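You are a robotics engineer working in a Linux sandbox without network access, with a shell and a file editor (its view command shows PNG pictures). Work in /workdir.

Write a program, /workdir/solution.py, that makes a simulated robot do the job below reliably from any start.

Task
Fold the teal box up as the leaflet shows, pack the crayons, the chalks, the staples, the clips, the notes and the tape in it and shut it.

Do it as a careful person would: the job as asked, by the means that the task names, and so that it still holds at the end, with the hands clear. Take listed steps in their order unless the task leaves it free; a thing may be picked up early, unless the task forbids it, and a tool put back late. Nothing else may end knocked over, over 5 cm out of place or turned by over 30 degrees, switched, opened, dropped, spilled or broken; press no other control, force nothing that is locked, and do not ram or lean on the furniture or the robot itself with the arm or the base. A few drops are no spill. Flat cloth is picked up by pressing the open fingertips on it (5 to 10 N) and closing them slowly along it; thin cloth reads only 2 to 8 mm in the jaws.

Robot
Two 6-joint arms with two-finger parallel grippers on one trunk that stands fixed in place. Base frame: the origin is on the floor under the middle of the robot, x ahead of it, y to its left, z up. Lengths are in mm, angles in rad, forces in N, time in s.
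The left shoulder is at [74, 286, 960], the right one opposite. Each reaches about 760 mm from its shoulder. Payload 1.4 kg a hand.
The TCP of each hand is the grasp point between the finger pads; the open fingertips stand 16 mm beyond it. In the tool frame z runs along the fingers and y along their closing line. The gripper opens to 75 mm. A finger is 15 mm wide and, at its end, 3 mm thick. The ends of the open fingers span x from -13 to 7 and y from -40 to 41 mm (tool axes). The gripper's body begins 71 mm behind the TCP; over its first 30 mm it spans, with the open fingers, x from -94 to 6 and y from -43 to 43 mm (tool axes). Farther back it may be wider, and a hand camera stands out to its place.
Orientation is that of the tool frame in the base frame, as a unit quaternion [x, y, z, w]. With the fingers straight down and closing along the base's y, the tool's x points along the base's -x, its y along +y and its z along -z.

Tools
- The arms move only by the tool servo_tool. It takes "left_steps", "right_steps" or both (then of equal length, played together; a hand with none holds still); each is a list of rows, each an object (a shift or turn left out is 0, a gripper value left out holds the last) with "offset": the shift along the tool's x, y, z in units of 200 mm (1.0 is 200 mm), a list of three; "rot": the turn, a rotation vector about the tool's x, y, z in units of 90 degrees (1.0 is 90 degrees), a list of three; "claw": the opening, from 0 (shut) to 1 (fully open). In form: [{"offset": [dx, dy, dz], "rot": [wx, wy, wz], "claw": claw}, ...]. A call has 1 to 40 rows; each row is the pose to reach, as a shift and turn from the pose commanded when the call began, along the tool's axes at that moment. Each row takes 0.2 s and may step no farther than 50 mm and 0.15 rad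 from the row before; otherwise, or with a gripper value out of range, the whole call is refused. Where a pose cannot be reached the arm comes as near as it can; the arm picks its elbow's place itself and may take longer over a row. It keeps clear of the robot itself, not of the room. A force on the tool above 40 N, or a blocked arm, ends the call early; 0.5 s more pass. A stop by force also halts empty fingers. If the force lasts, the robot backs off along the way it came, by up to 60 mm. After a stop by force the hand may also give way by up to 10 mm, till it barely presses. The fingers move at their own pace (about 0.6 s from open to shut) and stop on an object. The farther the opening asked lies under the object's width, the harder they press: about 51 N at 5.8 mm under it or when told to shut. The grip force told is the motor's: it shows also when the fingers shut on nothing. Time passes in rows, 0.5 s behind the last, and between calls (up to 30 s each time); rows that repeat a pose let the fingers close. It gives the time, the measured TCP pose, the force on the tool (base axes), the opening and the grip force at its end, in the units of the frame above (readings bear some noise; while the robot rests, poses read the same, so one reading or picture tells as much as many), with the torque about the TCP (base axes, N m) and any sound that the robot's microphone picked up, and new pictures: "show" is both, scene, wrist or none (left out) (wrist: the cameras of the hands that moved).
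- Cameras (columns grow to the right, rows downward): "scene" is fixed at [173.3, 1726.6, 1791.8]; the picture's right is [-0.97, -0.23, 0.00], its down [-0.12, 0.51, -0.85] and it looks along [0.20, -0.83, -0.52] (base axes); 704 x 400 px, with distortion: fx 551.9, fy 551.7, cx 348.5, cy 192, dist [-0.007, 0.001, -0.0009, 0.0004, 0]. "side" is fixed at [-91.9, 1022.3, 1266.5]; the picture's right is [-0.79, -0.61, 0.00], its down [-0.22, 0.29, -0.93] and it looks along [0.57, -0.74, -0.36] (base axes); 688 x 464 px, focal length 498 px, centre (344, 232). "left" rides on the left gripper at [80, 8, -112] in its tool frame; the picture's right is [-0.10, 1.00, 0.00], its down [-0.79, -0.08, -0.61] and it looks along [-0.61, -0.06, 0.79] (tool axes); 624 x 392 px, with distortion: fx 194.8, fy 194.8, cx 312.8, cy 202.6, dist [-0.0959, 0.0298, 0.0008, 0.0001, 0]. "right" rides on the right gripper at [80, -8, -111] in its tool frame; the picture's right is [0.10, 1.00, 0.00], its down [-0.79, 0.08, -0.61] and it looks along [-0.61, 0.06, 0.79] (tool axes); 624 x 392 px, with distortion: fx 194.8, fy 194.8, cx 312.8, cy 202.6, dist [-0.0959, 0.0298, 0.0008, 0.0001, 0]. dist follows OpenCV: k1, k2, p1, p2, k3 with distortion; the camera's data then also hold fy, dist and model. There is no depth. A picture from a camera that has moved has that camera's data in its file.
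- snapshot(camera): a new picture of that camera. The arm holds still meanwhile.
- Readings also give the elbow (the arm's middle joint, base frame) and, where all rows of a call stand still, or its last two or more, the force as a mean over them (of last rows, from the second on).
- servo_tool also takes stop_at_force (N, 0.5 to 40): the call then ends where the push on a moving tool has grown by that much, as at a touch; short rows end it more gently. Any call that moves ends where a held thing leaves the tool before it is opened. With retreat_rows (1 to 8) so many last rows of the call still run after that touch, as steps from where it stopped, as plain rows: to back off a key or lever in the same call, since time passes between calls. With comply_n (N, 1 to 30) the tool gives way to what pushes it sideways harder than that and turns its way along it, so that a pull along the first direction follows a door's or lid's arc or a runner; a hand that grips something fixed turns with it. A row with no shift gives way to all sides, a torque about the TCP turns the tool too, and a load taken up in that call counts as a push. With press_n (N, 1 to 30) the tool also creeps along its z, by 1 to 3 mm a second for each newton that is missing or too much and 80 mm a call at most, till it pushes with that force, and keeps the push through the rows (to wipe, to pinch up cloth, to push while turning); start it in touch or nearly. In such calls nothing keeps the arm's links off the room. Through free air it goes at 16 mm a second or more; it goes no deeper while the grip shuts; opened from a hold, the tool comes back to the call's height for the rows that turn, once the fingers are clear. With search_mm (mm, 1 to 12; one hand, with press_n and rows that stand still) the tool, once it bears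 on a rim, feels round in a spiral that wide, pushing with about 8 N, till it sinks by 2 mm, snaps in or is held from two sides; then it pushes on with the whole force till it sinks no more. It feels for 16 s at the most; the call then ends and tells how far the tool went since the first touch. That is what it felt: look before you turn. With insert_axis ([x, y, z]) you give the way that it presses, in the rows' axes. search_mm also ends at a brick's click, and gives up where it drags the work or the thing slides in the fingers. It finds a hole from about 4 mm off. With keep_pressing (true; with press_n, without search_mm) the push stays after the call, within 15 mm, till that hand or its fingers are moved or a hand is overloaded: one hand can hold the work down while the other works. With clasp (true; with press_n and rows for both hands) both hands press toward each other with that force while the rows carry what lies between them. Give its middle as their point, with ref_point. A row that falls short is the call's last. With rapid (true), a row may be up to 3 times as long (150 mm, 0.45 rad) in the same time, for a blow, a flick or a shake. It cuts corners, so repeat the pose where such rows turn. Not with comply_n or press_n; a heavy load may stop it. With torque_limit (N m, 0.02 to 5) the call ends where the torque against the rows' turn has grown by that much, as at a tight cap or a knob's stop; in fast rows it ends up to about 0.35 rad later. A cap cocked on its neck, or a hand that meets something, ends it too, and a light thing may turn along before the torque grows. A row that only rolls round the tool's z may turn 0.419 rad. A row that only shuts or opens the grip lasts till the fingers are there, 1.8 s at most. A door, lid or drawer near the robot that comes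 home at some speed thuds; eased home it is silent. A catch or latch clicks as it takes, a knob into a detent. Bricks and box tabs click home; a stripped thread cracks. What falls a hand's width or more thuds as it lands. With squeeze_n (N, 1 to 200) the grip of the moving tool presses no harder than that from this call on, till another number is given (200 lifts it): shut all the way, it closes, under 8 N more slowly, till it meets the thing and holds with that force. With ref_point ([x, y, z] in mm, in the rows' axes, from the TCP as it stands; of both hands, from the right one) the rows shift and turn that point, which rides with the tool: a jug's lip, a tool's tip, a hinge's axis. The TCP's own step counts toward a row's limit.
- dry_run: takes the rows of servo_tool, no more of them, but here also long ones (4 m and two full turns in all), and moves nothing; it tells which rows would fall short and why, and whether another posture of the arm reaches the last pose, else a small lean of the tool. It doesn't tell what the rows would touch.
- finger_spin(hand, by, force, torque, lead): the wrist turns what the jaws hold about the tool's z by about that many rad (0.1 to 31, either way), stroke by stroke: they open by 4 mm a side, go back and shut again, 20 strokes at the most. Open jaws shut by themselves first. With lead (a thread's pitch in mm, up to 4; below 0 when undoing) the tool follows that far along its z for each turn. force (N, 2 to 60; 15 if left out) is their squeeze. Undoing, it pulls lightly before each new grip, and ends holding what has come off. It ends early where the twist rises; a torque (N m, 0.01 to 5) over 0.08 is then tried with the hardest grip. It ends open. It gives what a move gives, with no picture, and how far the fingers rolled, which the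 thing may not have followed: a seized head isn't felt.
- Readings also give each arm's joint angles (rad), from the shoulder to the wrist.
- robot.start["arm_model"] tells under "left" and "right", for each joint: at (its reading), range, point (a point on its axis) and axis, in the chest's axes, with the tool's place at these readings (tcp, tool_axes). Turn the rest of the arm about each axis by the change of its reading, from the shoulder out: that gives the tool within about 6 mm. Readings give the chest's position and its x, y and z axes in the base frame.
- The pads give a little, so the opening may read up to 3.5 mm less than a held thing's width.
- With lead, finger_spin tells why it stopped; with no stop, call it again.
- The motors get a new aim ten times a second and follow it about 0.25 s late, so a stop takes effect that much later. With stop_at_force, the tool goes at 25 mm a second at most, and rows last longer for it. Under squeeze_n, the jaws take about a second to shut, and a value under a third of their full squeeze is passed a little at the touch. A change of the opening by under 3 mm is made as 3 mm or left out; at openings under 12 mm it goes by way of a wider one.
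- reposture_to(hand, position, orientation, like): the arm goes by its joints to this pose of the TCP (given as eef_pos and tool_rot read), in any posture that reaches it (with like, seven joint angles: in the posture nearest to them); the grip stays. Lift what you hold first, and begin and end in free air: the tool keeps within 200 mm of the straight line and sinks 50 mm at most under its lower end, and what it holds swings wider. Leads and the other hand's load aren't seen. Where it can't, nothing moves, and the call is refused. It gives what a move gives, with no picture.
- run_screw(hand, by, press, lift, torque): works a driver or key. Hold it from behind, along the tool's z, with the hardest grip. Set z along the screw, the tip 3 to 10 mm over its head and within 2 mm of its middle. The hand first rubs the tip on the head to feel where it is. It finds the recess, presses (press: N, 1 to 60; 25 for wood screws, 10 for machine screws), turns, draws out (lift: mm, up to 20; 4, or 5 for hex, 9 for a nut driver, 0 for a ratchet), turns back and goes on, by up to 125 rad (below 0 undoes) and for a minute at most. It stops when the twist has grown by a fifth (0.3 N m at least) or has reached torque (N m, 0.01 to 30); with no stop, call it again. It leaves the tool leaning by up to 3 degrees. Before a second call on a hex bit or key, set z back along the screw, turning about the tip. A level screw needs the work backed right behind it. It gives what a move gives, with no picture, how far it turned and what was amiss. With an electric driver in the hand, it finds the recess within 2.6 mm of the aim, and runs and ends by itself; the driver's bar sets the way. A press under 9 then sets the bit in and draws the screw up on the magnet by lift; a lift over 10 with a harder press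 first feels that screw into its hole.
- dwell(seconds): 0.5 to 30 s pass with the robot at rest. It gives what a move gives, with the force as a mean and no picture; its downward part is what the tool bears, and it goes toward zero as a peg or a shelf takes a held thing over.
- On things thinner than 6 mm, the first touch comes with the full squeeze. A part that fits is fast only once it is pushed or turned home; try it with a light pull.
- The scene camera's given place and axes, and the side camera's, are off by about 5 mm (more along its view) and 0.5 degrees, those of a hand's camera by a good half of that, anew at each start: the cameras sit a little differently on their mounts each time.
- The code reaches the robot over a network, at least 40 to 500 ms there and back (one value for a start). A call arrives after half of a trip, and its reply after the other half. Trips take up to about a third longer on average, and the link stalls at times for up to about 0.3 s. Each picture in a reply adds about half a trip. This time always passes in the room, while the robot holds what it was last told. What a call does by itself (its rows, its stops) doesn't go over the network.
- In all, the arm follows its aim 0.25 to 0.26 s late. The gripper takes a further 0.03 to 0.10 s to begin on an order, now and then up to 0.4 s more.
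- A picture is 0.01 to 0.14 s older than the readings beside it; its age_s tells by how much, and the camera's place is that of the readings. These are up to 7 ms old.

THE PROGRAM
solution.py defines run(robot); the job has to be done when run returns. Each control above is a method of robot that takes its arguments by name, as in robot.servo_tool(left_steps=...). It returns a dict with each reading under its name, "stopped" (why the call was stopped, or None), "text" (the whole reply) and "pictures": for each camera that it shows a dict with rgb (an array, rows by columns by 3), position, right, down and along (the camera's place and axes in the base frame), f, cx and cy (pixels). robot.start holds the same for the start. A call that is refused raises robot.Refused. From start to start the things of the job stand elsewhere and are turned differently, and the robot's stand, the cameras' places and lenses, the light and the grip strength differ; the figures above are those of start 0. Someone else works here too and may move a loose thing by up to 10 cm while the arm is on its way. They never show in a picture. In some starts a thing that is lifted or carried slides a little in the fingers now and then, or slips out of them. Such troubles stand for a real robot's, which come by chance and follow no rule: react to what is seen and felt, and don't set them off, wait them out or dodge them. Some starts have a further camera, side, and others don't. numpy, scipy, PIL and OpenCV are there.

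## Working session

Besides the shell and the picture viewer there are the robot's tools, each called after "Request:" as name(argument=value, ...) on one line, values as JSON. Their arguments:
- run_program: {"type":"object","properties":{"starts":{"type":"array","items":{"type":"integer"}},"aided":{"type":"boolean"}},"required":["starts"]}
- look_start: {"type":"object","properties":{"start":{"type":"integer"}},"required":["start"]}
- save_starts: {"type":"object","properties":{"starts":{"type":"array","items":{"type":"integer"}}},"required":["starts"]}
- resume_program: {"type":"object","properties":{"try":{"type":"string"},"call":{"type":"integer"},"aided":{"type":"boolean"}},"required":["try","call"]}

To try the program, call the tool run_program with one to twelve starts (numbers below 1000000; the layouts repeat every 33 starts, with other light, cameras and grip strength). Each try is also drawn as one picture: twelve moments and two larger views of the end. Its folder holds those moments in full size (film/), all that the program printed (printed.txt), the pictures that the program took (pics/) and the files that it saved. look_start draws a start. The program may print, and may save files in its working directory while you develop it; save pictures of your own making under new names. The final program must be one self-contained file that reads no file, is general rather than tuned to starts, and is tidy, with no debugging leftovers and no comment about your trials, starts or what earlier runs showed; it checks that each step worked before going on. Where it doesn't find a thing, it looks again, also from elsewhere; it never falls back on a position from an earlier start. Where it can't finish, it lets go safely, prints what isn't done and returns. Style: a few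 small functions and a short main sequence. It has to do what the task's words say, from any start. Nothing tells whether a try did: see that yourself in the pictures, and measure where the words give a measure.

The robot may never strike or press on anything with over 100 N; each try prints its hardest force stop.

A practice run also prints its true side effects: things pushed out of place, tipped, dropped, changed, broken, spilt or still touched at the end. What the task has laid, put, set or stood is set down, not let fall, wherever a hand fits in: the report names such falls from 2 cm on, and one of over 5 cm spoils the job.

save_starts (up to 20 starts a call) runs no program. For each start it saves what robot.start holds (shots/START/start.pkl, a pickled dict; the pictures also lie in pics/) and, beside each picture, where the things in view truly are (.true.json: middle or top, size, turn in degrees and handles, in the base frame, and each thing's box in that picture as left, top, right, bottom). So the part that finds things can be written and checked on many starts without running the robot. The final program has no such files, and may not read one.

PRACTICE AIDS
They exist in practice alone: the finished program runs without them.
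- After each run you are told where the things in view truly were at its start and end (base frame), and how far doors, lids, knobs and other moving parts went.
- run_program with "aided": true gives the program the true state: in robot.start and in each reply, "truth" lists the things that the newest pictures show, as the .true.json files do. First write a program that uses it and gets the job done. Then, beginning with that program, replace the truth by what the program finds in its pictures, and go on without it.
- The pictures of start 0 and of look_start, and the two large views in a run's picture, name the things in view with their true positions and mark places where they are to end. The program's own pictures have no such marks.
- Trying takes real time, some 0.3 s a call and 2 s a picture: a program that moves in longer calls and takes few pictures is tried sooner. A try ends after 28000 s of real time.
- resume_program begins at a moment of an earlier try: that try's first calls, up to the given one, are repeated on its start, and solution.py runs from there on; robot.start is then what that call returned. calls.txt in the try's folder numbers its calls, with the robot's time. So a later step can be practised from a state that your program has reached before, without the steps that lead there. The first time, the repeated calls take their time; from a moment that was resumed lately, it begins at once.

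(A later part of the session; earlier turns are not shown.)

```bash
cd /workdir && cat src/d_arm.py
```

```text
# ---------------------------------------------------------------- the arms

JOINTS = [0, 1, 3, 4, 5, 6]
STIFFNESS = np.array([80, 80, 80, 10, 10, 10]) * 1e3         # N mm per rad
STICTION = np.array([4.5, 13, 10, 9, 7.5, 7.5]) / 1e3        # rad by which a joint trails its command
PLATFORM_FRONT, PLATFORM_LEVELS = 140, (845, 905)             # what the arms stand on
FINGER_END, JAWS = 16.0, 75.0
FINGER_OUTLINE = np.array([(-27.1, 0, -28), (-6.8, 0, -2), (5.2, 0, 0), (5.2, 3.1, 0), (5, 5.6, -14), (5, 8.7, -30)])
FINGER = np.array([(x, y, z) for xs, ys, z in (((-7, 5), (0, 3), 0), ((-70, 6), (0, 20), -76)) for x in xs for y in ys])
BODY = np.array(list(itertools.product((-94, 8), (-45, 45), (-74, -150))))
CAMERA = np.array(list(itertools.product((55, 105), (-30, 30), (-111, -151))))
UPPER_ARM, FOREARM, WRIST, ELBOW_BEND = 264.0, 252.2, 74.0, 0.2402

# Balls that stand for the arm: their middles, seen from the end of their link, and their radii.
FOREARM_BALLS = np.array([(0, 0, -170, 30), (0, 0, -80, 36), (0, 0, 0, 46)])
WRIST_BALLS = np.array([(-6, 0, -55, 46), (-72, 0, 0, 33)])
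HAND_BALLS = np.array([(-46, 0, -165, 35), (-44, 0, -112, 32), (87, 0, -142, 14), (-85, 50, -85, 15), (-85, -50, -85, 15),
                       (0, 48, -83, 12), (0, -48, -83, 12), (35, 0, -135, 14), (-30, 0, -35, 32), (0, 0, -5, 30)])
RADII = np.float32(np.vstack([FOREARM_BALLS, WRIST_BALLS, HAND_BALLS])[:, 3])
CUBE = np.array(list(itertools.product((-1, 1), repeat=3)))

Aim = collections.namedtuple('Aim', 'pose gap push', defaults=(None, None, (0, 0, 0)))


def hand_parts(gap):
    """The corners of the fingers, the gripper's body and the camera, in the frame of the fingertips."""
    return [(FINGER + Y * gap / 2) * [1, side, 1] for side in (1, -1)] + [BODY, CAMERA]


def pointing(point, yaw, pitch=0, roll=0):
    """The fingertips at a point, pointing down and by pitch toward yaw."""
    return pose(Rotation.from_euler('ZYZ', [yaw, 180 - pitch, roll], degrees=True).as_matrix(), point)


class Arm:
    """One arm: its kinematics, what was learnt of its errors and what it was last told.  Poses are the fingertips'."""

    def __init__(self, start, name):
        model = start['arm_model'][name]
        chest = np.round(start['chest position'], -1)
        self.name = name
        self.axes, self.pivots = unit(np.array(model['axis'])[JOINTS]), np.array(model['point'])[JOINTS] + chest
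        self.twists = [np.vstack([np.c_[np.cross(np.eye(3), axis), np.cross(pivot, axis)], np.zeros(4)])
                       for axis, pivot in zip(self.axes, self.pivots)]
        self.sign = np.sign(self.axes[0, 2])
        self.rest = np.array(model['at'])[JOINTS]
        self.low, self.high = np.array(model['range'])[JOINTS].T
        tool = Rotation.from_matrix(np.array(model['tool_axes']).T).as_matrix()
        self.home = pose(tool, model['tcp'] + chest) @ shift(0, 0, FINGER_END)
        self.shoulder = np.r_[self.pivots[0, :2], self.pivots[1, 2]]
        outward = 50 * np.sign(self.shoulder[1])
        self.parked = pointing(self.shoulder + apply(turn(Z, outward), [235, 0, 10]), outward)
        self.offsets, self.middles = np.zeros(6), self.balls_at_rest()
        self.gap, self.load = JAWS, None
        self.note(start)
        self.restart()
        self.lens = View(start['pictures'][name])
        self.mount = inv(self.command @ shift(0, 0, FINGER_END)) @ self.lens.pose
        self.hide_hand(self.lens)

    def balls_at_rest(self):
        """The middles of the balls of the forearm, the wrist and the hand at the start."""
        slopes = np.degrees(np.cumsum(self.rest[1:4]) - [0, ELBOW_BEND, 0])
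        base = shift(*self.shoulder) @ turn(Z, np.degrees(self.rest[0]) * self.sign) @ shift(20, 0, 0)
        ends = np.cumsum([turn(Y, slope)[:3, 2] * length for slope, length in zip(slopes, (UPPER_ARM, FOREARM, WRIST))], 0)
        frames = [base @ shift(*end) @ turn(Y, slope) for end, slope in zip(ends[1:], slopes[1:])] + [self.home]
        return [apply(frame, balls[:, :3]) for frame, balls in zip(frames, (FOREARM_BALLS, WRIST_BALLS, HAND_BALLS))]

    def note(self, reply):
        self.read = np.array(reply[self.name + '_joint angles'])[JOINTS]
        self.opening = reply[self.name + '_opening']
        self.force = np.array(reply[self.name + '_wrist_force'])
        self.measured = pose(Rotation.from_quat(reply[self.name + '_tool_rot']).as_matrix(), reply[self.name + '_eef_pos'])

    def restart(self):
        """Go on from the measured pose, as the robot does after a stop."""
        self.command, self.goal = self.measured, self.tip()
        self.joints, self.lead, self.push = self.read, np.zeros(6), np.zeros(3)

    def links(self, joints):
        """How each link has moved from where it was at the start."""
        angles = np.moveaxis(joints - self.rest, -1, 0)[..., None, None]
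        turns = [np.eye(4) + np.sin(angle) * twist + (1 - np.cos(angle)) * (twist @ twist)
                 for twist, angle in zip(self.twists, angles)]
        return list(itertools.accumulate(turns, np.matmul))

    def tip(self, joints=None):
        return self.links((self.read if joints is None else joints) + self.offsets)[-1] @ self.home

    def solve(self, poses):
        """The joints for each of the poses, and how much room each leaves to the arm's limits (rad)."""
        sign, upper, fore, bend = self.sign, UPPER_ARM, FOREARM, ELBOW_BEND
        across, along = poses[..., :3, 0], poses[..., :3, 2]
        wrist = poses[..., :3, 3] - 44 * across - (166.4 + FINGER_END) * along - self.shoulder
        out = unit(wrist * [1, 1, 0])
        slope = np.arctan2((along * out).sum(-1), along[..., 2]) % (2 * np.pi)
        normal = out * np.cos(slope)[..., None] - Z * np.sin(slope)[..., None]
        radius = norm(wrist[..., :2], axis=-1) - 20 - WRIST * np.sin(slope)
        height = wrist[..., 2] - WRIST * np.cos(slope)
        stretch = (radius ** 2 + height ** 2 - upper ** 2 - fore ** 2) / (2 * upper * fore)
        elbow = np.arccos(np.clip(stretch, -1, 1))
        lift = np.arctan2(radius, height) - np.arctan2(fore * np.sin(elbow), upper + fore * np.cos(elbow))
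        roll = np.arctan2((across * np.cross(along, normal)).sum(-1), (across * normal).sum(-1))
        joints = np.stack([sign * np.arctan2(out[..., 1], out[..., 0]), lift, elbow + bend, slope - lift - elbow - bend,
                           np.arccos(sign * (along * np.cross(Z, out)).sum(-1)), sign * roll], -1) - self.offsets
        room = np.minimum(joints - self.low, self.high - joints).min(-1)
        return joints, np.minimum(room, 2 * (0.98 - stretch))

    def balls(self, joints, push=None):
        """The middles of the balls that stand for the arm at these joints, or where it is told to go so as to push."""
        links = self.links(joints + self.offsets + (0 if push is None else self.give(joints, push)))
        return np.concatenate([spots_at(links[link], middles) for link, middles in zip((2, 3, 5), self.middles)], -2)

    def room(self, poses, down=0):
        """The room that each pose leaves to the arm's limits and, when it bears down, to the platform."""
        joints, room = self.solve(poses)
        x, _, z = np.moveaxis(self.balls(joints[room > 0], -down * Z if down else None), -1, 0)
        free = np.hypot(np.maximum(x - PLATFORM_FRONT, 0), np.maximum(abs(z - 829) - 10, 0)) - RADII
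        room[room > 0] = np.minimum(room[room > 0], (free.min(-1) - 32) / 100)
        return room

    def nearest(self, target):
        """The joints for a pose, the hand leaning and rolling just as much as it takes to get there."""
        leans = np.radians(np.r_[0:70:0.25, 0:-50:-0.25])
        poses = np.repeat(target[None], len(leans), 0)
        side = unit(np.cross(target[:3, 3] - self.shoulder, Z))
        poses[:, :3, :3] = Rotation.from_rotvec(np.outer(leans, side)).as_matrix() @ target[:3, :3]
        for _ in range(2):
            roll = self.solve(poses)[0][:, 5]
            excess = (roll - np.clip(roll, self.low[5] + 0.04, self.high[5] - 0.04)) * self.sign
            poses[:, :3, :3] = poses[:, :3, :3] @ Rotation.from_rotvec(np.outer(-excess, Z)).as_matrix()
        joints, room = self.solve(poses)
        return np.clip(joints[np.argmin(abs(leans) + 1e3 * np.maximum(0.02 - room, 0))], self.low, self.high)

    def line(self, aims, step):
        """Rows of joints, gap and push that go straight from aim to aim, by step mm at a time."""
        rows = []
        for target, gap, push in aims:
            target, push = self.goal if target is None else target, np.array(push, float)
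            self.gap = self.gap if gap is None else gap
            distance, angle = apart(self.goal, target)
            count = int(np.ceil(max(distance / step, angle / min(7, 0.6 * step), norm(push - self.push) / 3, 1)))
            rows += [(self.nearest(blend(self.goal, target, part)), self.gap, self.push + (push - self.push) * part)
                     for part in np.arange(1, count + 1) / count]
            self.goal, self.push = target, push
        return rows

    def swing(self, target, gap=None):
        """Rows that go to a pose joint by joint, never lower than at either end."""
        ends = np.array([self.nearest(self.goal), self.nearest(target)])
        self.goal, self.push, self.gap = self.tip(ends[1]), np.zeros(3), self.gap if gap is None else gap
        heights = [self.tip(joints)[2, 3] for joints in ends]
        count = int(np.ceil(max(apart(self.tip(ends[0]), self.goal)[0] / 35, np.ptp(ends, axis=0).max() / 0.11, 1)))
        rows = []
        for part in np.arange(1, count + 1) / count:
            joints = ends[0] + (ends[1] - ends[0]) * part
            sag = heights[0] + (heights[1] - heights[0]) * part - self.tip(joints)[2, 3]
            rows.append((self.nearest(shift(0, 0, sag) @ self.tip(joints)) if sag > 1 else joints, self.gap, self.push))
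        return rows

    def give(self, joints, push):
        """How far the soft joints give under a push, short of where the robot would take the arm for blocked."""
        links = self.links(joints)
        point = links[-1][..., :3, :] @ self.home[:, 3]
        slopes = np.stack([np.cross(link[..., :3, :3] @ axis, point - link[..., :3, :] @ np.r_[pivot, 1])
                           for link, axis, pivot in zip(links, self.axes, self.pivots)], -2)
        bend = (slopes * push[..., None, :]).sum(-1) / STIFFNESS
        return bend * np.minimum(1, 101 / np.maximum(norm(bend[..., None, :] @ slopes, axis=-1), 1))

    def order(self, joints, push):
        """The pose to command so that the soft joints come to these angles and press with this force."""
        self.lead = np.clip(self.lead + 3 * (joints - self.joints), -STICTION, STICTION)
        self.joints = joints
        asked = joints + self.lead + self.give(joints, push)
        return self.links(np.clip(asked, self.low + 0.006, self.high - 0.006))[-1] @ self.home @ shift(0, 0, -FINGER_END)

    def rows(self, orders):
        """The rows of a call that takes the arm through these poses and gaps."""
        moves, self.command = [(inv(self.command) @ command, gap) for command, gap in orders], orders[-1][0]
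        return [{'offset': list(move[:3, 3] / 200), 'rot': list(rotvec(move[:3, :3]) / (np.pi / 2)),
                 'claw': float(np.clip(gap / JAWS, 0, 1))} for move, gap in moves]

    def hide_hand(self, view):
        for corners in hand_parts(self.opening)[:3]:
            view.hide(view.project(apply(inv(self.mount), corners)))

    def view(self, picture):
        """The hand camera's picture, placed by the corrected kinematics and with the robot itself masked."""
        view = View(picture)
        view.pose = self.tip() @ self.mount
        self.hide_hand(view)
        pixels = np.argwhere(view.clear[::8, ::8])[:, ::-1] * 8
        for height in (level for level in PLATFORM_LEVELS if level < view.pose[2, 3]):
            for x, y in pixels[view.on_plane(pixels, height)[:, 0] < PLATFORM_FRONT]:
                view.clear[max(y - 6, 0):y + 7, max(x - 6, 0):x + 7] = 0
        return view

    def fit_mount(self, views):
        """Correct the camera's place on the hand by where the open fingers show in these pictures."""
        dark = -np.mean([view.rgb.max(2) for view in views], 0)
        corners = FINGER_OUTLINE + Y * self.opening / 2
        pieces = [(a + (b - a) * part, unit(b - a)) for a, b in zip(corners, corners[1:])
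                  for part in (np.linspace(0.15, 0.85, 6) if norm(b - a) > 5 else [0.5])]
        points, along = (np.vstack([part, part * [1, -1, 1]]) for part in map(np.array, zip(*pieces)))
        points, along, change = apply(inv(self.mount), points), along @ self.mount[:3, :3], np.zeros(3)
        outward = np.cross(unit(points), along) * np.repeat([-1, 1], len(pieces))[:, None]
        for reach in (12, 8, 4, 2):
            pixels, normals = views[0].outline(points - change, along, outward)
            edges, fall = find_edges(dark, pixels, normals, reach)
            change = settle(lambda x: ((views[0].project(points - x) - edges) * normals).sum(1)[fall > 6],
                            change, np.full(3, 4.0), reach / 8)[0]
        self.mount = self.mount @ shift(*change)


class Rig:
    """Both arms, moved through the robot's calls."""

    def __init__(self, robot):
        self.robot = robot
        self.left, self.right = self.arms = [Arm(robot.start, name) for name in ('left', 'right')]
        self.clicks = 0

    def note(self, reply):
        self.clicks += reply['text'].count('click')
        for arm in self.arms:
            arm.note(reply)

    def other(self, arm):
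        return self.right if arm is self.left else self.left

    def play(self, tracks, **options):
        """Play each arm's rows together."""
        count = max(map(len, tracks.values()))
        rows = [{arm: rows[min(index, len(rows) - 1)] for arm, rows in tracks.items()} for index in range(count)]
        self.send([{arm: (arm.order(joints, push), gap) for arm, (joints, gap, push) in row.items()} for row in rows], options)

    def send(self, orders, options):
        """Send poses and gaps to the robot in steps that it takes.  Card that slips from the jaws is no reason to stop."""
        steps, last = [], {arm: arm.command for arm in orders[0]}
        for order in orders:
            pieces = 1 + int(max(max(np.divide(apart(last[arm], order[arm][0]), (48, 8.2))) for arm in order))
            steps += [{arm: (blend(last[arm], command, (piece + 1) / pieces), gap) for arm, (command, gap) in order.items()}
                      for piece in range(pieces)]
            last = {arm: command for arm, (command, _) in order.items()}
        for index in range(0, len(steps), 40):
            batch = steps[index:index + 40]
            reply = self.robot.servo_tool(**{arm.name + '_steps': arm.rows([step[arm] for step in batch]) for arm in last}, **options)
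            self.note(reply)
            slipped = re.search(r'row (\d+).*held thing left', reply['text'])
            if slipped and not any(arm.load for arm in self.arms):
                held = {arm: (arm.command, arm.gap) for arm in self.arms}
                for arm in self.arms:
                    arm.command = arm.measured
                    self.anchor(arm)
                return self.send([{**held, **step} for step in steps[index + int(slipped[1]):] or [steps[-1]]], options)
            stopped = 'now the measured one' in reply['text']
            for arm in self.arms if stopped else ():
                arm.restart()
            if stopped or 'out of reach' in reply['text']:
                raise Stopped

    def anchor(self, arm):
        """Tell the arm its whole pose anew: after a stop it is not known exactly what it aims at."""
        self.note(self.robot.reposture_to(
            hand=arm.name, position=list(arm.command[:3, 3]), like=list(np.insert(arm.read, 2, 0)),
            orientation=list(Rotation.from_matrix(arm.command[:3, :3]).as_quat())))

    def move(self, arm, aims, step=25, **options):
        self.play({arm: arm.line(aims, step)}, **options)

    def wait(self, seconds):
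        self.note(self.robot.dwell(seconds=seconds))

    def picture(self, arm):
        """What a hand's camera sees once the arm has come to rest."""
        self.wait(0.5)
        view, other = arm.view(self.robot.snapshot(camera=arm.name)['pictures'][arm.name]), self.other(arm)
        parts = [apply(other.tip(), corners) for corners in hand_parts(other.opening)]
        parts += [middle + max(radius, 40) * CUBE for middle, radius in zip(other.balls(other.read), RADII[:7])]
        for corners in (apply(inv(view.pose), corners) for corners in parts):
            if corners[:, 2].min() > 10:
                view.hide(view.project(corners))
        return view
```

```bash
cd /workdir && cat src/c_things.py src/e_look.py src/e_map.py
```

```text
# ---------------------------------------------------------------- the things to pack and how they are seen

# A thing's frame lies in the middle of its bottom, with x along its length.  They go into the box in three stacks.
Thing = collections.namedtuple('Thing', 'size hue stack')
THINGS = {'crayons': Thing((75, 48, 18), 20, -60), 'clips': Thing((56, 38, 18), 0, 0), 'notes': Thing((50, 50, 18), 51, 60),
          'chalks': Thing((75, 44, 18), 267, -60), 'staples': Thing((62, 34, 17), 224, 0), 'tape': Thing((43, 43, 18), 339, 60)}
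BOARD, GRIP = TABLE + 12, 20


def corners_of(name):
    length, width, height = THINGS[name].size
    rim = np.array(cos_sin(np.arange(0, 360, 15))).T if name == 'tape' else np.array([(1, 1), (1, -1), (-1, -1), (-1, 1)])
    return np.array([(x * length / 2, y * width / 2, z) for x, y in rim for z in (0, height)])


def patches(view, name):
    """The outlines of the patches of a thing's colour."""
    off = abs(wrap(view.hue - THINGS[name].hue))
    mask = np.uint8((off < (5.5 if name == 'notes' else 9)) & (view.colour > 0.25) & (view.value > 0.22))
    mask = cv2.morphologyEx(mask, cv2.MORPH_OPEN, np.ones((2, 2), np.uint8), anchor=(0, 0))
    count, parts = cv2.connectedComponents(cv2.dilate(mask, np.ones((7, 7), np.uint8)))
    found = [np.argwhere((parts == part) & (mask > 0))[:, ::-1] for part in range(1, count)]
    return [cv2.convexHull(np.int32(pixels))[:, 0] for pixels in found if len(pixels) >= 40]


def fit_thing(view, name, patch, level):
    """The frame of a thing standing at this level that fits a patch best, and by how many mm it misses."""
    directions, rays = np.array(cos_sin(np.arange(0, 360, 10))), view.rays(patch)
    towards = unit(unit(rays).mean(0))
    facing = rot(unit(np.cross(Z, towards)) * np.arccos(towards[2]))
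    middle = view.on_plane([patch.mean(0)], level + 9)[0]
    distance = norm(middle - view.pose[:3, 3])

    def extents(points):
        points = points @ facing
        return distance * (points[:, :2] / points[:, 2:] @ directions).max(0)

    def frame_of(x):
        return shift(x[0], x[1], level) @ turn(Z, x[2])

    def misses(x):
        return extents(apply(inv(view.pose) @ frame_of(x), corners_of(name))) - extents(rays)

    best = min((least_squares(misses, [*middle[:2], yaw], max_nfev=12) for yaw in (0, 60, 120)), key=lambda fit: fit.cost)
    return np.sqrt(np.mean(best.fun ** 2)), frame_of(best.x)


def locate(views, name, level):
    """The frame of a thing that stands at this level, by the view that shows it best, or None."""
    fits = [fit_thing(view, name, patch, level) for view in views for patch in patches(view, name)
            if norm(view.on_plane([patch.mean(0)], level)[0] - [450, 0, TABLE]) < 600]
    miss, frame = min(fits, key=lambda fit: fit[0], default=(np.inf, None))
    trace(None, None, f'locate {name} {miss:.1f} {None if frame is None else place_of(frame).round()} {np.sort([f[0] for f in fits])[:5]}')
    return frame if miss < 4.5 else None
# ---------------------------------------------------------------- looking at the box

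GLANCES = [(5, 0), (25, 0), (10, 60), (10, -60)]             # the hand's pitch and roll when it looks at the box


class Job(Rig):
    """The rig with what is known of the box and its surroundings."""

    def __init__(self, robot):
        super().__init__(robot)
        self.frame = on_table(400, 200, -90)
        self.angles = dict.fromkeys(NAMES, 0.0)
        self.things, self.misfit = {}, np.zeros(len(NAMES))
        self.edge = self.board = self.clearing = self.airspace = None

    def holds(self, arm):
        """Whether an arm has a thing in its jaws."""
        return arm.load is not None and abs(arm.opening + 1 - THINGS[arm.load].size[1]) < 6

    def local(self, arm):
        """An arm's fingertips in the box frame."""
        return inv(self.frame) @ arm.tip()

    def panel(self, name, changes={}):
        """A panel's pose in the box frame, with some angles changed."""
        return panel_frames({**self.angles, **changes})[NAMES.index(name)]

    def rim(self, changes={}):
        return carried(panel_frames({**self.angles, **changes})[RIM_PANEL], RIM_POINT)

    def raised(self, but=(), changes={}):
        """Points on the rims of the panels that stand off the table, in the box frame."""
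        wanted = (self.rim(changes)[:, 2] > 8) & ~np.isin(RIM_PANEL, [NAMES.index(name) for name in but])
        return np.vstack([self.rim(changes)[wanted][::2], -Z * 1e3])

    def travel(self, arm, target, gap=None):
        """Go to a pose, by way of a height at which the hand clears the box unless it is near."""
        top = 0 if max(apart(arm.goal, target)) < 20 else TABLE + max(self.rim()[:, 2].max(), 40) + 35
        start, end = (shift(0, 0, max(top - spot[2, 3], 0)) @ spot for spot in (arm.goal, target))
        self.play({arm: arm.line([Aim(start)], 35) + arm.swing(end, gap) + arm.line([Aim(target)], 35)})

    def aims(self, poses, gap=None, down=0):
        return [Aim(self.frame @ local, gap, -down * Z) for local in poses]

    def placed(self, aims):
        """Aims given in the box frame, for where the box now lies."""
        return [Aim(self.frame @ local, gap, self.frame[:3, :3] @ push) for local, gap, push in aims]

    def from_shoulder(self, arm, point, pitch=0, roll=0):
        """The pose in the box frame at a point of it, leaning away from the arm's shoulder."""
        return pointing(point, heading(point - apply(inv(self.frame), arm.shoulder)), pitch, roll)


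def measure(job, arm, view, guesses=({},), scores=0, tilt=1.0):
    """Fit the box to a view, which adds to the scores of the guesses at its angles; gives them if it shows well."""
    pivot, place, unsure = job.local(arm)[:3, 3], place_of(job.frame), list(guesses[0])
    loose = {name: 4 if name in unsure else 2 for name in NAMES if name in unsure or 4 < abs(job.angles[name]) != 90}
    for patch in (patch for name in THINGS for patch in patches(view, name)):
        view.hide(patch, 4)
    for attempt in range(2):
        if attempt:
            around = itertools.product(range(-120, 121, 30), range(-120, 121, 30), range(-36, 37, 12))
            place = search_box([view], job.angles, place + np.array(list(around)))[0]
        frame = fit_box(view, on_table(*place), job.angles, {}, (24, 16, 8), pivot, tilt, unsure)[0]
        frame, angles, _, _ = fit_box(view, frame, job.angles, loose, (8, 4), pivot, tilt, unsure)
        total = scores + (evidence(view, frame, angles, guesses) if unsure else np.zeros(1))
        angles.update(guesses[total.argmax()])
        frame, angles, spread, share = fit_box(view, on_table(*place_of(frame)), angles, loose, (8, 6, 4, 2), pivot, tilt)
        wrong, seen = Coverage(view, frame, angles).mismatch(angles)
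        if share - 4 * wrong / seen > 0.55 and spread[3:6].max() < 4:
            job.frame, job.angles = frame, angles
            return total
    panels, _, pixels, normals = visible_rim(view, inv(view.pose) @ frame @ panel_frames(angles))
    job.misfit += np.bincount(panels, 1.0 - 2 * teal_edges(view, pixels, normals, 2)[1], len(NAMES))


def viewpoint(job, arm, guesses, visited):
    """A new pose of the hand from which much of the box shows, and the rim of the panel in question tells its angle."""
    name = next(iter(guesses[0]), 'floor')
    middle = job.rim()[np.isin(RIM_PANEL, NAMES.index(name))].mean(0) * [0.8, 0.8, 0]
    height = max(job.rim(guess)[:, 2].max() for guess in (guesses[0], guesses[len(guesses) // 2], guesses[-1])) + 60
    poses = job.frame @ np.array([job.from_shoulder(arm, middle + [x, y, max(height, 140 + 12 * len(visited))], pitch, roll)
                                  for x in (-90, 0, 90) for y in (-90, 0, 90) for pitch, roll in GLANCES])
    bent = panel_frames({**job.angles, name: job.angles[name] + 8 * (name != 'floor')})

    def worth(hand):
        camera, eye = inv(hand @ arm.mount) @ job.frame, apply(inv(job.frame) @ hand, arm.mount[:3, 3])
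        panels, flat, pixels, normals = visible_rim(arm.lens, camera @ panel_frames(job.angles))
        shifts = abs(((arm.lens.project(carried((camera @ bent)[panels], flat)) - pixels) * normals).sum(1))
        likeness = max([(unit(eye - middle) @ unit(before - middle)) for before in visited], default=0)
        return (np.sqrt(np.minimum(shifts[panels == NAMES.index(name)] / 4, 1).sum()) + 0.3 * np.sqrt(len(panels))
                - apart(arm.goal, hand)[1] / 100 - 60 * max(likeness - 0.88, 0)), eye

    hardship = strain(arm.room(poses)) + 3 * intrusion(job, poses)
    best = max(poses[hardship <= hardship.min() + 6], key=lambda hand: worth(hand)[0])
    visited.append(worth(best)[1])
    return best


def examine(job, arm, guesses=({},), patient=True):
    """Look from one place after another till the box shows, and two pictures or more agree on a guess at its angles."""
    scores, shown, visited = np.zeros(len(guesses)), 0, []
    firsts = np.array([next(iter(guess.values()), 0) for guess in guesses])
    job.angles.update(guesses[len(guesses) // 2])
    job.misfit = np.zeros(len(NAMES))
    for attempt in range(6):
        job.travel(arm, viewpoint(job, arm, guesses, visited))
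        total = measure(job, arm, job.picture(arm), guesses, scores)
        if total is not None:
            scores, shown = total, shown + 1
            rivals = scores[abs(firsts - firsts[scores.argmax()]) > 10]
            trace(job, None, f'evidence {firsts[scores.argmax()]:.0f} by {scores.max() - rivals.max(initial=-999):.0f}')
            if not len(rivals) or shown > 1 and scores.max() - rivals.max() > 20:
                return
        elif attempt == 2 and patient and not shown:
            name = NAMES[job.misfit[1:].argmax() + 1]
            examine(job, arm, outcomes(job, name, -48 * ('ear' in name), 108), False)
            if name in guesses[0]:
                return
    require(shown, 'the box was lost from sight')


def outcomes(job, name, low, high):
    """Guesses at a panel's angle.  A side that was pressed far over has pushed its unfolded ears outward."""
    ears = [ear for ear in NAMES if PANELS[ear][0] == name and name in SIDES and job.angles[ear] < 8]
    return [{name: angle, **dict.fromkeys(ears, splay)} for angle in np.arange(low, high + 1, 4.0)
            for splay in ((0, -12, -24, -36, -48) if ears and angle > 74 else (0,))]


def look(job, arm):
    """Measure the box from where the hand is, or else from above; tells by how much it was off there."""
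    here, before = arm.goal[:3, 3], job.frame
    if measure(job, arm, job.picture(arm)) is None:
        examine(job, arm)
    return norm(apply(job.frame @ inv(before), here) - here)


def hover(job, arm, local, gap, height=60):
    """Bring the hand over a pose in the box frame, measuring the box from there till it stays put."""
    for _ in range(4):
        job.travel(arm, job.frame @ shift(0, 0, height) @ local, gap)
        if look(job, arm) < 12:
            return job.travel(arm, job.frame @ shift(0, 0, height) @ local, gap)
    raise Failed('the box does not lie still')


def park(job, arm):
    if apart(arm.goal, arm.parked)[0] > 20:
        job.travel(arm, arm.parked)


def recover(job):
    """After a stop: let go of the box, raise the hands that are near it, and tell each arm its pose anew."""
    for arm in job.arms:
        rise = max(TABLE + 150 - arm.goal[2, 3], 0)
        for aims in ([Aim(None, 0 if job.holds(arm) else min(arm.opening + 25, JAWS))] * 3, [Aim(shift(0, 0, rise) @ arm.goal)]):
            with contextlib.suppress(Stopped):
                if rise or job.holds(arm):
                    job.move(arm, aims, squeeze_n=GRIP if job.holds(arm) else 200)
    for arm in job.arms:
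        try:
            job.anchor(arm)
        except job.robot.Refused:
            with contextlib.suppress(Stopped, job.robot.Refused):
                park(job, arm)
                job.anchor(arm)


def find_blank(job):
    """Find the flat blank in the first pictures, or else in new ones from above the table."""
    pictures = job.robot.start['pictures']
    views = [arm.view(pictures[arm.name]) for arm in job.arms]
    views += [View(picture) for name, picture in pictures.items() if name not in ('left', 'right')]
    places = list(itertools.product(range(250, 650, 50), range(-400, 500, 50), range(0, 360, 20)))
    for yaw in (-25, 0, -50, None):
        place, cover = search_box(views, job.angles, places)
        if cover > 0.4:
            job.frame = on_table(*place)
            return
        if yaw is not None:
            job.travel(job.left, pointing(job.left.shoulder + apply(turn(Z, yaw), [330, 0, 40]), yaw, 25))
            views = [job.picture(job.left)]
    raise Failed('the box was not found')


def calibrate(job):
    """Learn both cameras' mounts and both arms' joint offsets from pictures of the flat blank."""
    seen = []
    for arm, side in zip(job.arms, (1, -1)):
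        views = []
        for back, height, pitch, roll in ((0, 170, 15, 0), (20, 110, 10, 60), (0, 100, 40, 10), (60, 120, 10, -60)):
            point = np.maximum(job.frame[:3, 3], [400, -np.inf, 0]) + Z * height
            point = apply(inv(job.frame), point + back * unit((arm.shoulder - point) * [1, 1, 0]))
            job.travel(arm, job.frame @ job.from_shoulder(arm, point, pitch, roll * side), JAWS)
            views.append(job.picture(arm))
            if measure(job, arm, views[-1], tilt=4) is not None:
                seen.append((arm, arm.read, inv(job.frame) @ views[-1].pose, place_of(job.frame)))
                job.frame = on_table(*place_of(job.frame))
        arm.fit_mount(views)
        park(job, arm)
    if any(sum(sight[0] is arm for sight in seen) < 2 for arm in job.arms):
        return False

    def misses(x):
        job.left.offsets, job.right.offsets = x[:6] / 20, x[6:12] / 20
        pairs = [(arm.tip(read), on_table(*x[12:]) @ camera @ inv(arm.mount)) for arm, read, camera, _ in seen]
        return np.concatenate([x[:12]] + [np.r_[(a - b)[:3, 3], 200 * rotvec(a[:3, :3] @ b[:3, :3].T)] for a, b in pairs])

    best = least_squares(misses, np.r_[np.zeros(12), seen[0][3]], loss='soft_l1', f_scale=2).x
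    job.frame, worst = on_table(*best[12:]), abs(misses(best)[12:]).max()
    for arm in job.arms:
        arm.goal = arm.tip(arm.joints)
    return worst < 6
# ---------------------------------------------------------------- the table

MAP_CORNER, MAP_CELL, MAP_SHAPE = np.array([0, -600]), 4, (250, 350)
MAP_POINTS = np.dstack([*np.indices(MAP_SHAPE) * MAP_CELL + MAP_CORNER[:, None, None], np.full(MAP_SHAPE, TABLE)])


def survey(job):
    """Pictures of the whole table, from high above it."""
    views = []
    for arm, looks in ((job.left, ((40, 25), (0, 0), (-15, 30))), (job.right, ((30, 0), (10, 30), (-20, 20)))):
        for yaw, pitch in looks:
            job.travel(arm, pointing(arm.shoulder + apply(turn(Z, yaw), [260 + 3 * pitch, 0, 40]), yaw, pitch), JAWS)
            views.append(job.picture(arm))
        park(job, arm)
    return views


def bare(view):
    """Where a picture shows something like the bare table: grey, bright and smooth."""
    shade = cv2.GaussianBlur(np.log(view.value + 0.1), (0, 0), 1.2)
    return (view.colour < 0.1) & (view.value > 0.6) & (np.hypot(*np.gradient(shade)) < 0.017)


def poll(views, masks):
    """For each spot of the table, the views' votes for and against its lying in their masks; near ones weigh most."""
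    votes = np.zeros(MAP_SHAPE)
    for view, mask in zip(views, masks):
        points = apply(inv(view.pose), MAP_POINTS)
        weight = (unit(points)[..., 2] > 0.45) / norm(points, axis=-1) ** 2
        votes += weight * sample(np.where(mask, 1.0, -1.0) * view.clear, view.project(points), 0)
    return votes


def distances(mask):
    """How far each spot of the table is from those in a mask."""
    return cv2.distanceTransform(np.uint8(~mask), cv2.DIST_L2, 5) * MAP_CELL


def map_table(job, views):
    """Find the table's front edge, and how far each spot is from all that stands round the box and from the leaflet."""
    votes = poll(views, map(bare, views))
    off_card = distances(owners(apply(inv(job.frame), MAP_POINTS).reshape(-1, 3)).reshape(MAP_SHAPE) < 255)
    share = ((votes > 0) & (off_card > 14)).sum(1) / np.maximum(((votes != 0) & (off_card > 14)).sum(1), 20)
    job.edge = MAP_POINTS[np.argmax(np.convolve(share > 0.5, np.ones(10), 'valid') == 10), 0, 0] - MAP_CELL
    free = (votes > 0) | (off_card <= 14) | (MAP_POINTS[..., 0] < job.edge + 28)
    free = distances(distances(~free) > 28) <= 28
    free = distances(distances(free) > 10) > 10
    parts = cv2.connectedComponents(np.uint8(free), connectivity=4)[1]
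    drawings = distances((poll(views, [view.teal for view in views]) > 0) & (off_card > 35) & (MAP_POINTS[..., 0] > job.edge))
    job.clearing, job.airspace = distances(parts != parts[0, 0]), distances((parts != parts[0, 0]) & (drawings < 160))


def on_map(image, points):
    return map_coordinates(image, np.moveaxis(points[..., :2] - MAP_CORNER, -1, 0) / MAP_CELL, order=1, mode='nearest')


def intrusion(job, poses):
    """By how much the hand comes too near to the leaflet, which leans back, in each of these poses."""
    balls = spots_at(poses, [(-44, 0, -185), (-60, 0, -115), (80, 0, -130), (-30, 0, -70)])
    return np.maximum([105, 65, 50, 55] - on_map(job.airspace, balls - 0.45 * X * (balls[..., 2:] - TABLE)), 0).max(-1)
```

```bash
cd /workdir && cat src/f_plan.py src/g_fold.py
```

```text
# ---------------------------------------------------------------- choosing how to work, and where

# Ways to do a step: for each, its data, the hand's poses in the box frame and a penalty.  The footing must lie on
# the table.  Where the step takes two hands, the other one presses the box down at one of the held points, or goes
# through one of the held sets of poses.  The working hand bears down with the given force.
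Ways = collections.namedtuple('Ways', 'options poses penalties footing held down', defaults=(None, 0))

HOLD = 16
LEANS = np.array([turn(X, tilt) @ turn(Y, -pitch) @ turn(Z, roll)
                  for tilt in (0, -20, 20) for roll in (0, -45, 45) for pitch in (10, 25, 40)])
CELL, CELLS = np.array([25, 30, 15]), np.array([41, 45, 24])     # the grid of places (x, y, yaw) for the box


def clearance(poses, gap, points):
    """How far the hand stays from these points, and its body from the table, in each pose in the box frame."""
    parts = hand_parts(gap)
    room = spots_at(poses, np.vstack([parts[0][4:], parts[1][4:], *parts[2:]]))[..., 2].min(-1)
    local = (points - poses[..., None, :3, 3]) @ poses[..., :3, :3]
    for part in parts:
        faces = np.unique(ConvexHull(part).equations.round(3), axis=0)
        room = np.minimum(room, (local @ faces[:, :3].T + faces[:, 3]).max(-1).min(-1))
    return room


def strain(room):
    return 40 * np.maximum(0.3 - room, 0) + 1e3 * np.maximum(0.08 - room, 0)


def arms_apart(first, second):
    """The room between two arms; the last but two axes of their balls list poses, of which any two may meet."""
    radii = [np.tile(RADII[:balls.shape[-2]], balls.shape[-3]) for balls in (first, second)]
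    a, b = (np.float32(balls).reshape(*balls.shape[:-3], -1, 3) for balls in (first, second))
    squares = (a * a).sum(-1)[..., None] + (b * b).sum(-1)[..., None, :] - 2 * a @ np.swapaxes(b, -1, -2)
    return ((np.sqrt(abs(squares)) - radii[1]).min(-1) - radii[0]).min(-1)


def holds(arm, frames, held, leans):
    """Sets of poses in which an arm could hold the box, for each of the frames."""
    if held.ndim > 2:
        return frames[:, None, None] @ held
    spots = spots_at(frames, held)
    out = unit((spots - arm.shoulder) * [1, 1, 0])
    poses = np.tile(np.eye(4), (*spots.shape[:2], 1, 1))
    poses[..., :3, :] = np.stack([-out, np.cross(Z, out), 0 * out - Z, spots], -1)
    return (poses[:, :, None] @ leans).reshape(len(frames), -1, 1, 4, 4)


def holding(job, arm, spots):
    """The cost of each of these sets of poses for the holding arm, and its balls there."""
    joints = arm.solve(spots)[0]
    own = strain(arm.room(spots, HOLD).min(-1)) + 25 * (1 + spots[..., -1, 2, 2]) + 3 * intrusion(job, spots).max(-1)
    return own, np.concatenate([arm.balls(joints), arm.balls(joints, -HOLD * Z)], -3)


def jostling(between):
    return 0.5 * np.maximum(45 - between, 0) + 2 * np.maximum(18 - between, 0)


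def costs(job, ways, frames):
    """The cost of each way for each arm, with the box in each of these frames."""
    poses = frames[:, None, None] @ ways.poses
    overhang = np.maximum(job.edge - spots_at(frames, ways.footing)[..., 0].min(1), 0)
    table = np.stack([strain(arm.room(poses, ways.down).min(2)) for arm in job.arms], 1) + ways.penalties
    reach = np.stack([norm(poses[..., :2, 3] - arm.shoulder[:2], axis=-1).max(2) for arm in job.arms], 1)
    table += np.maximum(reach - 450, 0) / 6 + 5 * overhang[:, None, None] + 3 * intrusion(job, poses).max(2)[:, None]
    for own, worker, holder in zip(np.swapaxes(table, 0, 1), job.arms, job.arms[::-1]) if ways.held is not None else ():
        hopeful = own <= np.minimum(own.min(1, keepdims=True) + 15, max(own.min() + 15, 60))
        places, index = np.unique(np.nonzero(hopeful)[0], return_inverse=True)
        extra, balls = holding(job, holder, holds(holder, frames[places], ways.held, LEANS[:3]))
        theirs = worker.balls(worker.solve(poses[hopeful][:, [0, len(ways.poses[0]) // 2, -1]])[0])
        own[hopeful] += (extra[index] + jostling(arms_apart(balls[index, ..., :10, :], theirs[:, None, :, :10]))).min(1)
        own[~hopeful] += 300
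    return table


def choose(job, ways):
    """The best arm and way where the box lies; the other arm is parked."""
    table = costs(job, ways, job.frame[None])[0]
    arm, way = np.unravel_index(table.argmin(), table.shape)
    park(job, job.arms[1 - arm])
    trace(job, job.arms[arm], f'choose {table.min():.0f}')
    return job.arms[arm], ways.options[way]


def coming(arm, poses):
    """The arm's balls on its way from where it is parked to just over each of these poses."""
    start, ends = arm.solve(arm.parked)[0], arm.solve(shift(0, 0, 70) @ poses)[0]
    return arm.balls(start + (ends[..., None, :] - start) * np.array([[0.4], [0.6], [0.8], [1]]))


def best_hold(job, worker, aims, held, obstacles):
    """The other hand's hold that keeps best away from the obstacles and from the worker: its cost and its poses."""
    arm, (poses, _, pushes) = job.other(worker), map(np.array, zip(*job.placed(aims)))
    spots, joints = holds(arm, job.frame[None], held, LEANS)[0], worker.solve(poses)[0]
    own, balls = holding(job, arm, spots)
    theirs = np.vstack([coming(worker, poses[0]), worker.balls(joints, pushes), worker.balls(joints)])
    hands = np.minimum(arms_apart(balls, theirs), arms_apart(coming(arm, spots[:, 0]), theirs[-1:]))
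    walls = clearance(inv(job.frame) @ spots[:, 0], 0, obstacles)
    total = own + jostling(hands) + 4 * np.maximum(12 - walls, 0)
    best = total.argmin()
    return total[best], inv(job.frame) @ spots[best], f'hands {hands[best]:.0f} walls {walls[best]:.0f} own {own[best]:.0f}'


def choose_pair(job, ways, path, obstacles):
    """The best working arm and way for two hands, given the aims of a way, and the other hand's poses; parks the worker."""
    table, plans = costs(job, ways._replace(held=None), job.frame[None])[0], []
    for arm, way in zip(*np.unravel_index(np.argsort(table, None)[:12], table.shape)):
        if not plans or table[arm, way] < min(plan[0] for plan in plans) - 5:
            cost, spots, note = best_hold(job, job.arms[arm], path(ways.options[way]), ways.held, obstacles)
            plans.append((table[arm, way] + cost, job.arms[arm], ways.options[way], spots, note))
    cost, arm, option, spots, note = min(plans, key=lambda plan: plan[0])
    trace(job, arm, f'choose hold {spots[0, :3, 3].round()} cost {cost:.0f} {note}')
    park(job, arm)
    return arm, option, spots


def press(job, arm, spot, gap=None, force=HOLD):
    """Come down gently on a spot of the box and bear on it."""
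    job.move(arm, job.aims([shift(0, 0, 13) @ spot], gap), squeeze_n=200)
    job.move(arm, job.aims([shift(0, 0, -3) @ spot] * 2) + job.aims([spot], down=force), step=1.7)


def hold_floor(job, ways, path, height, force=HOLD):
    """Press the floor down with one hand and bring the other over the start of its path; gives that arm and its way."""
    arm, option, (spot,) = choose_pair(job, ways, path, job.raised())
    hover(job, job.other(arm), spot, 0, 70)
    press(job, job.other(arm), spot, 0, force)
    start = path(option)[0]
    job.travel(arm, job.frame @ shift(0, 0, height) @ start.pose, start.gap)
    measure(job, arm, job.picture(arm))
    return arm, option


def lift_off(job, arm):
    job.move(arm, [Aim(), Aim(shift(0, 0, 8) @ arm.goal), Aim(shift(0, 0, 100) @ arm.goal)])


def pinch(point, direction, flip):
    """The jaws across the flat card, their tips at this point of it and pointing this way along it."""
    along = np.r_[cos_sin(direction), 0]
    return pose(np.array([np.cross(flip * Z, along), flip * Z, along]).T, [*point, CARD / 2])


def side_grips(job, rows, pitches, depth):
    """Grips from above on the sides that stand up, and their penalties."""
    sides = {name: sign for name, sign in (('left side', -1), ('right side', 1)) if job.angles[name] > 50}
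    grips = np.array([job.panel(name) @ pinch((sign * (152 - depth), y), 90 + sign * 90 + pitch, flip)
                      for name, sign in sides.items() for y in rows for pitch in pitches for flip in (1, -1)])
    return grips, 3 * np.maximum(8 - clearance(grips, 24, job.raised(sides)), 0)


def grasp(job, arm, grip, gap, force):
    """Close the jaws on a standing panel."""
    hover(job, arm, grip @ shift(0, 0, -45), gap, 25)
    job.move(arm, job.aims([grip @ shift(0, 0, -45), grip]), step=12)
    job.move(arm, job.aims([grip] * 4, 0), squeeze_n=force)
    if arm.opening < 0.8:
        raise Stopped


def release(job, arm, gap):
    back = arm.goal @ shift(0, 0, -45)
    job.move(arm, [Aim()] * 2 + [Aim(None, gap)] * 3 + [Aim(back), Aim(shift(0, 0, 45) @ back)], squeeze_n=200)


def crowding(job, frames):
    """By how much the box comes too near to other things, or to the robot, in each of these frames."""
    rim = spots_at(frames, job.rim()[::6])
    return np.maximum(12 - np.minimum(on_map(job.clearing, rim), rim[..., 0] - 100).min(-1), 0)


def carry(job, arm, grip, route):
    """Take the box by a side and slide it along a route."""
    park(job, job.other(arm))
    grasp(job, arm, grip, 30, 30)
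    job.move(arm, [Aim(shift(0, 0, 4) @ frame @ grip) for frame in route] + [Aim(route[-1] @ grip)], step=15)
    job.frame = route[-1]
    release(job, arm, 30)
    look(job, arm)


def free_places(job):
    """The cells of the grid round the box through which it may slide, its own first, and the frames there."""
    cells = np.indices(CELLS).reshape(3, -1).T
    places = place_of(job.frame) + ((cells + CELLS // 2) % CELLS - CELLS // 2) * CELL
    near = (abs(places[:, :2] - [job.edge + 180, 210]) < [150, 290]).all(1) | (cells == 0).all(1)
    frames = np.array([on_table(*place) for place in places[near]])
    middles = spots_at(frames, [job.rim().mean(0)])[:, 0, 0]
    free = (crowding(job, frames) <= crowding(job, frames[0]) + 1) & (middles >= min(job.edge + 65, middles[0]))
    return cells[near][free], frames[free]


def slides(job, frames, pairs, grips, penalties):
    """The least effort of sliding the box from the first frame to each, and the step before on that way.

    Nodes number the frames: first with the box let go, then for each grip of each arm.
    """
    poses, count = frames[:, None] @ grips, len(frames)
    tolls = np.hstack([strain(arm.room(poses) - intrusion(job, poses) / 50) for arm in job.arms])
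    usable, (a, b) = tolls < 45, pairs.T
    (pair, hand), (place, grip) = np.nonzero(usable[a] & usable[b]), np.nonzero(usable)
    lengths = 0.7 * norm(np.c_[(frames[a] - frames[b])[:, :2, 3] / 30, (frames[a] - frames[b])[:, :2, 0] * 4], axis=1)
    efforts = np.r_[lengths[pair] + tolls[a[pair], hand] / 15, 3 + np.tile(penalties, 2)[grip] / 2 + tolls[usable] / 6]
    ends = np.r_[a[pair] + count * (hand + 1), place], np.r_[b[pair] + count * (hand + 1), place + count * (grip + 1)]
    return dijkstra(coo_matrix((efforts, ends), 2 * [count + tolls.size]), False, 0, True)


def plan_carries(job, steps, limit, urgent):
    """The carries that take the box to the best place for these steps, and the cost of the urgent ones there."""
    (cells, frames), (grips, penalties) = free_places(job), side_grips(job, (-25, 25), range(-30, 31, 15), 28)
    pairs = cKDTree(cells, boxsize=CELLS).query_pairs(1.5, output_type='ndarray')
    efforts, before = slides(job, frames, pairs, grips, penalties + 15 * (1 + grips[:, 2, 2]))
    count = len(frames)
    each, wanted = np.full((len(steps), count), 1e3), np.nonzero(np.isfinite(efforts[:count]))[0]
    for row, ways in zip(each, steps):
        for batch in np.array_split(wanted, len(wanted) // 200 + 1):
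            row[batch] = costs(job, ways, frames[batch]).min((1, 2))
        wanted = wanted[each[0, wanted] <= each[0].min() + 100]
    worst = each[:urgent].max(0)
    around = np.bincount(pairs.ravel(), np.minimum(worst, 150)[pairs[:, ::-1].ravel()] - 40, count) / 18
    target = (worst + np.minimum(each, 2 * limit).sum(0) + 0.2 * around + efforts[:count] + 5 * crowding(job, frames)).argmin()
    nodes = [target]
    while nodes[0]:
        nodes.insert(0, before[nodes[0]])
    hops = [(divmod(hand - 1, len(grips)), np.array(list(part)) % count)
            for hand, part in itertools.groupby(nodes, lambda node: node // count) if hand]
    trace(job, job.left, f'arrange {worst[0]:.0f} -> {place_of(frames[target]).round()} {each[:, target].round()} hops {[(arm, len(p)) for (arm, _), p in hops]}')
    return [(job.arms[arm], grips[grip], frames[route]) for (arm, grip), route in hops], worst[target]


def arrange(job, steps, limit=18, urgent=1):
    """Unless the urgent first of these steps go well where the box lies, slide it to where all of them go best."""
    enough = limit
    for _ in range(3):
        here = max(costs(job, ways, job.frame[None]).min() for ways in steps[:urgent])
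        if here <= enough or max(map(job.angles.get, SIDES)) <= 50:
            return
        carries, there = plan_carries(job, steps, limit, urgent)
        for details in carries if there < here - 10 else ():
            carry(job, *details)
        enough = max(limit, there + 20)


def attempt(job, step, *details):
    """Do a step; if a move of it is cut short, get the hands free."""
    try:
        step(*details)
    except Stopped:
        recover(job)


def review(job, guesses):
    """Find out with the nearer hand's camera which of the guesses at the box's angles has come true."""
    arm = min(job.arms, key=lambda arm: norm(job.local(arm)[:3, 3]))
    park(job, job.other(arm))
    examine(job, arm, guesses)
    mark(job)


def work_on(job, name, wanted, step, tries, gain=60):
    """Repeat a step till a panel rests at the wanted angle or beyond, looking after each time; tells whether it does."""
    for _ in range(tries):
        if job.angles[name] >= wanted:
            break
        attempt(job, step)
        before = job.angles[name]
        review(job, outcomes(job, name, max(before - 12, -60 * ('ear' in name)), min(before + gain, 108)))
    return job.angles[name] >= wanted
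# ---------------------------------------------------------------- creasing a flap with one hand

LEAN, NIP = 50, 9


class Crease:
    """A way for the jaws to stand across a hinge: one finger on the flat card, the other beyond the flap's edge."""

    def __init__(self, name, along, flip, pitch):
        _, self.outward, distance, outline = PANELS[name]
        self.length = max(np.dot(outline, self.outward[:2])) - distance
        self.force = 2.1 * np.ptp(np.dot(outline, np.cross(Z, self.outward)[:2])) / self.length
        self.hinge = self.outward * distance + abs(np.cross(Z, self.outward)) * along
        self.name, self.flip, self.pitch = name, flip, pitch

    def pose(self, inside, lean, gap, height=0):
        """The inner fingertip this far inside the hinge, the hand leaning inward over it."""
        cos, sin = cos_sin(lean)
        span, across = self.outward * cos + Z * sin, self.flip * np.cross(self.outward, Z)
        along = self.outward * sin - Z * cos
        axes = np.array([across, np.cross(along, across), along]).T @ turn(Y, -self.pitch)[:3, :3]
        corner = axes[:, 0] * (5 if self.pitch > 0 else -7 if self.pitch < 0 else 0)
        return pose(axes, self.hinge - self.outward * inside + Z * (CARD + height) + span * gap / 2 - corner)

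    def stance(self, inside, angle, depth):
        """The lean and the gap at which the outer finger holds the flap at this angle, its edge that far up the pad."""
        cos, sin = cos_sin(angle)
        edge = np.array([inside + self.length * cos, self.length * sin - CARD / 2])
        face = edge - 9 * np.array([cos, sin]) + CARD / 2 * np.array([sin, -cos])
        lean = heading(edge) - np.degrees(np.arcsin(min(depth / norm(edge), 1)))
        lean = np.clip(min(max(lean, angle - 90), heading(face)), -3, LEAN)
        crossing = (inside * sin + CARD) / np.sin(np.radians(angle - lean)) if angle > 90 + lean else 0
        return lean, max(edge @ cos_sin(lean), crossing)


def crease_ways(job, name):
    middle = 200 if 'wing' in name else 0
    options = [Crease(name, middle + along, flip, pitch)
               for along in (-16, 16) for flip in (1, -1) for pitch in range(-15, 36, 5)]
    poses = np.array([[way.pose(20, lean, 50) for lean in (-3, LEAN)] for way in options])
    free = clearance(poses, 50, job.raised([name, *(other for other in NAMES if PANELS[other][0] == name)])).min(1)
    footing = [way.hinge + way.outward * reach for way in (options[0], options[-1]) for reach in (15, -60)]
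    return Ways(options, poses, [abs(way.pitch) for way in options] + 10 * np.maximum(10 - free, 0), footing, down=27)


def stand(job, arm, way, inside, lean, gap, force):
    """Set the inner finger down on the card and press."""
    hover(job, arm, way.pose(inside, lean, gap), gap, 45)
    press(job, arm, way.pose(inside, lean, gap), gap, force)


def let_go(job, arm, way, inside, held, free):
    """Let the flap spring back, going from one lean and gap to another about the inner finger, and lift the hand off."""
    stances = np.linspace(held, free, 6)[1:]
    job.move(arm, [Aim(job.frame @ way.pose(inside, lean, gap), gap, -6 * Z) for lean, gap in stances])
    job.move(arm, job.aims([way.pose(inside, *free, height) for height in (0, 6, 70)]))


def pry(job, arm, way, extra, down=25):
    """Break a flat flap's crease: nip its cut edge against the finger on the card and rock the hand inward."""
    away = unit((way.hinge - apply(inv(job.frame), arm.shoulder)) * [1, 1, 0]) @ way.outward
    gap, lean = way.length + NIP + 5.5, -4 - 4 * max(away, 0) - extra       # the load tips the hand away from the shoulder
    stand(job, arm, way, NIP, lean, gap, down)
    job.move(arm, job.aims([way.pose(NIP, lean, gap - 5)] * 6, 0, down), squeeze_n=22)
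    job.move(arm, job.aims([way.pose(NIP, lean, gap - 6) for lean in np.linspace(lean + 8, 32, 5)], 0, down))
    job.move(arm, job.aims([way.pose(NIP, LEAN, gap - 7)], 0, down), squeeze_n=2 * way.force)
    trace(job, arm, f'pry {away:.1f} {lean:.0f}')
    let_go(job, arm, way, NIP, (LEAN, gap - 7), (10, JAWS))


def flatten(job, arm, way, inside, seconds, force=28):
    """With the outer fingertip on the flap that leans far over, press it down onto the card and let it up again."""
    def aim(angle, force):
        cos, sin = cos_sin(angle)
        radius = min(way.length - 7, inside * cos_sin(48)[1] / cos_sin(228 - angle)[1])
        tip = radius * np.array([cos, sin]) + CARD / 2 * np.array([sin, -cos - 1]) + [inside, 0]
        return job.placed([Aim(way.pose(inside, heading(tip), norm(tip)), norm(tip), -force * (Z + way.outward / 4))])[0]

    job.move(arm, [aim(angle, force) for angle in (138, 144, 150, 156, 162, 168, 174, 174, 174)], step=8, squeeze_n=200)
    job.wait(seconds)
    trace(job, arm, 'flat')
    job.move(arm, [aim(angle, force) for angle, force in ((165, 20), (150, 14), (135, 12))], step=8)


def fold_over(job, arm, way, most, seconds=0, down=24):
    """Stand one finger on the card and carry the raised flap over with the other, like a pair of compasses."""
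    start = job.angles[way.name]
    depth = 12 if start > 50 else min(way.length * cos_sin(start)[1], 30)
    inside = max(spot for spot in range(10, int(way.length) + 7) if way.stance(spot, start, depth)[1] < JAWS - 7)
    lean, gap = way.stance(inside, start, depth)
    most = min(most, LEAN + np.degrees(np.arccos(max((4 - inside * cos_sin(LEAN)[0]) / way.length, -1))))
    stand(job, arm, way, inside, lean, JAWS, down)
    stances = [(lean, gap)] * 4 + [way.stance(inside, angle, depth) for angle in np.r_[start:most:6, [most] * 3]]
    job.move(arm, [Aim(job.frame @ way.pose(inside, lean, gap), max(gap - 4, 0), -down * Z)
                   for lean, gap in stances], squeeze_n=2.5 * way.force)
    trace(job, arm, f'fold {inside} {most:.0f} {stances[-1][0]:.0f} {stances[-1][1]:.0f}')
    if seconds:
        flatten(job, arm, way, inside, seconds)
    let_go(job, arm, way, inside, stances[-1], (max(lean, 3), JAWS))


def crease(job, name, wanted, later=(), tries=9):
    """Bend a flap of the flat card so far over that it comes to rest at the wanted angle."""
    def step():
        arrange(job, [crease_ways(job, flap) for flap in (name, *later)])
        arm, way = choose(job, crease_ways(job, name))
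        trace(job, arm, f'choose way {way.flip} {way.pitch}')
        if job.angles[name] < 8:
            pry(job, arm, way, next(extras))
        elif job.angles[name] <= 50:
            fold_over(job, arm, way, 117)
        else:
            fold_over(job, arm, way, 132 if wanted > 75 else 126, 0 if wanted < 75 else 12)

    extras = itertools.cycle((0, 2.5, -2))
    return work_on(job, name, wanted, step, tries)
```

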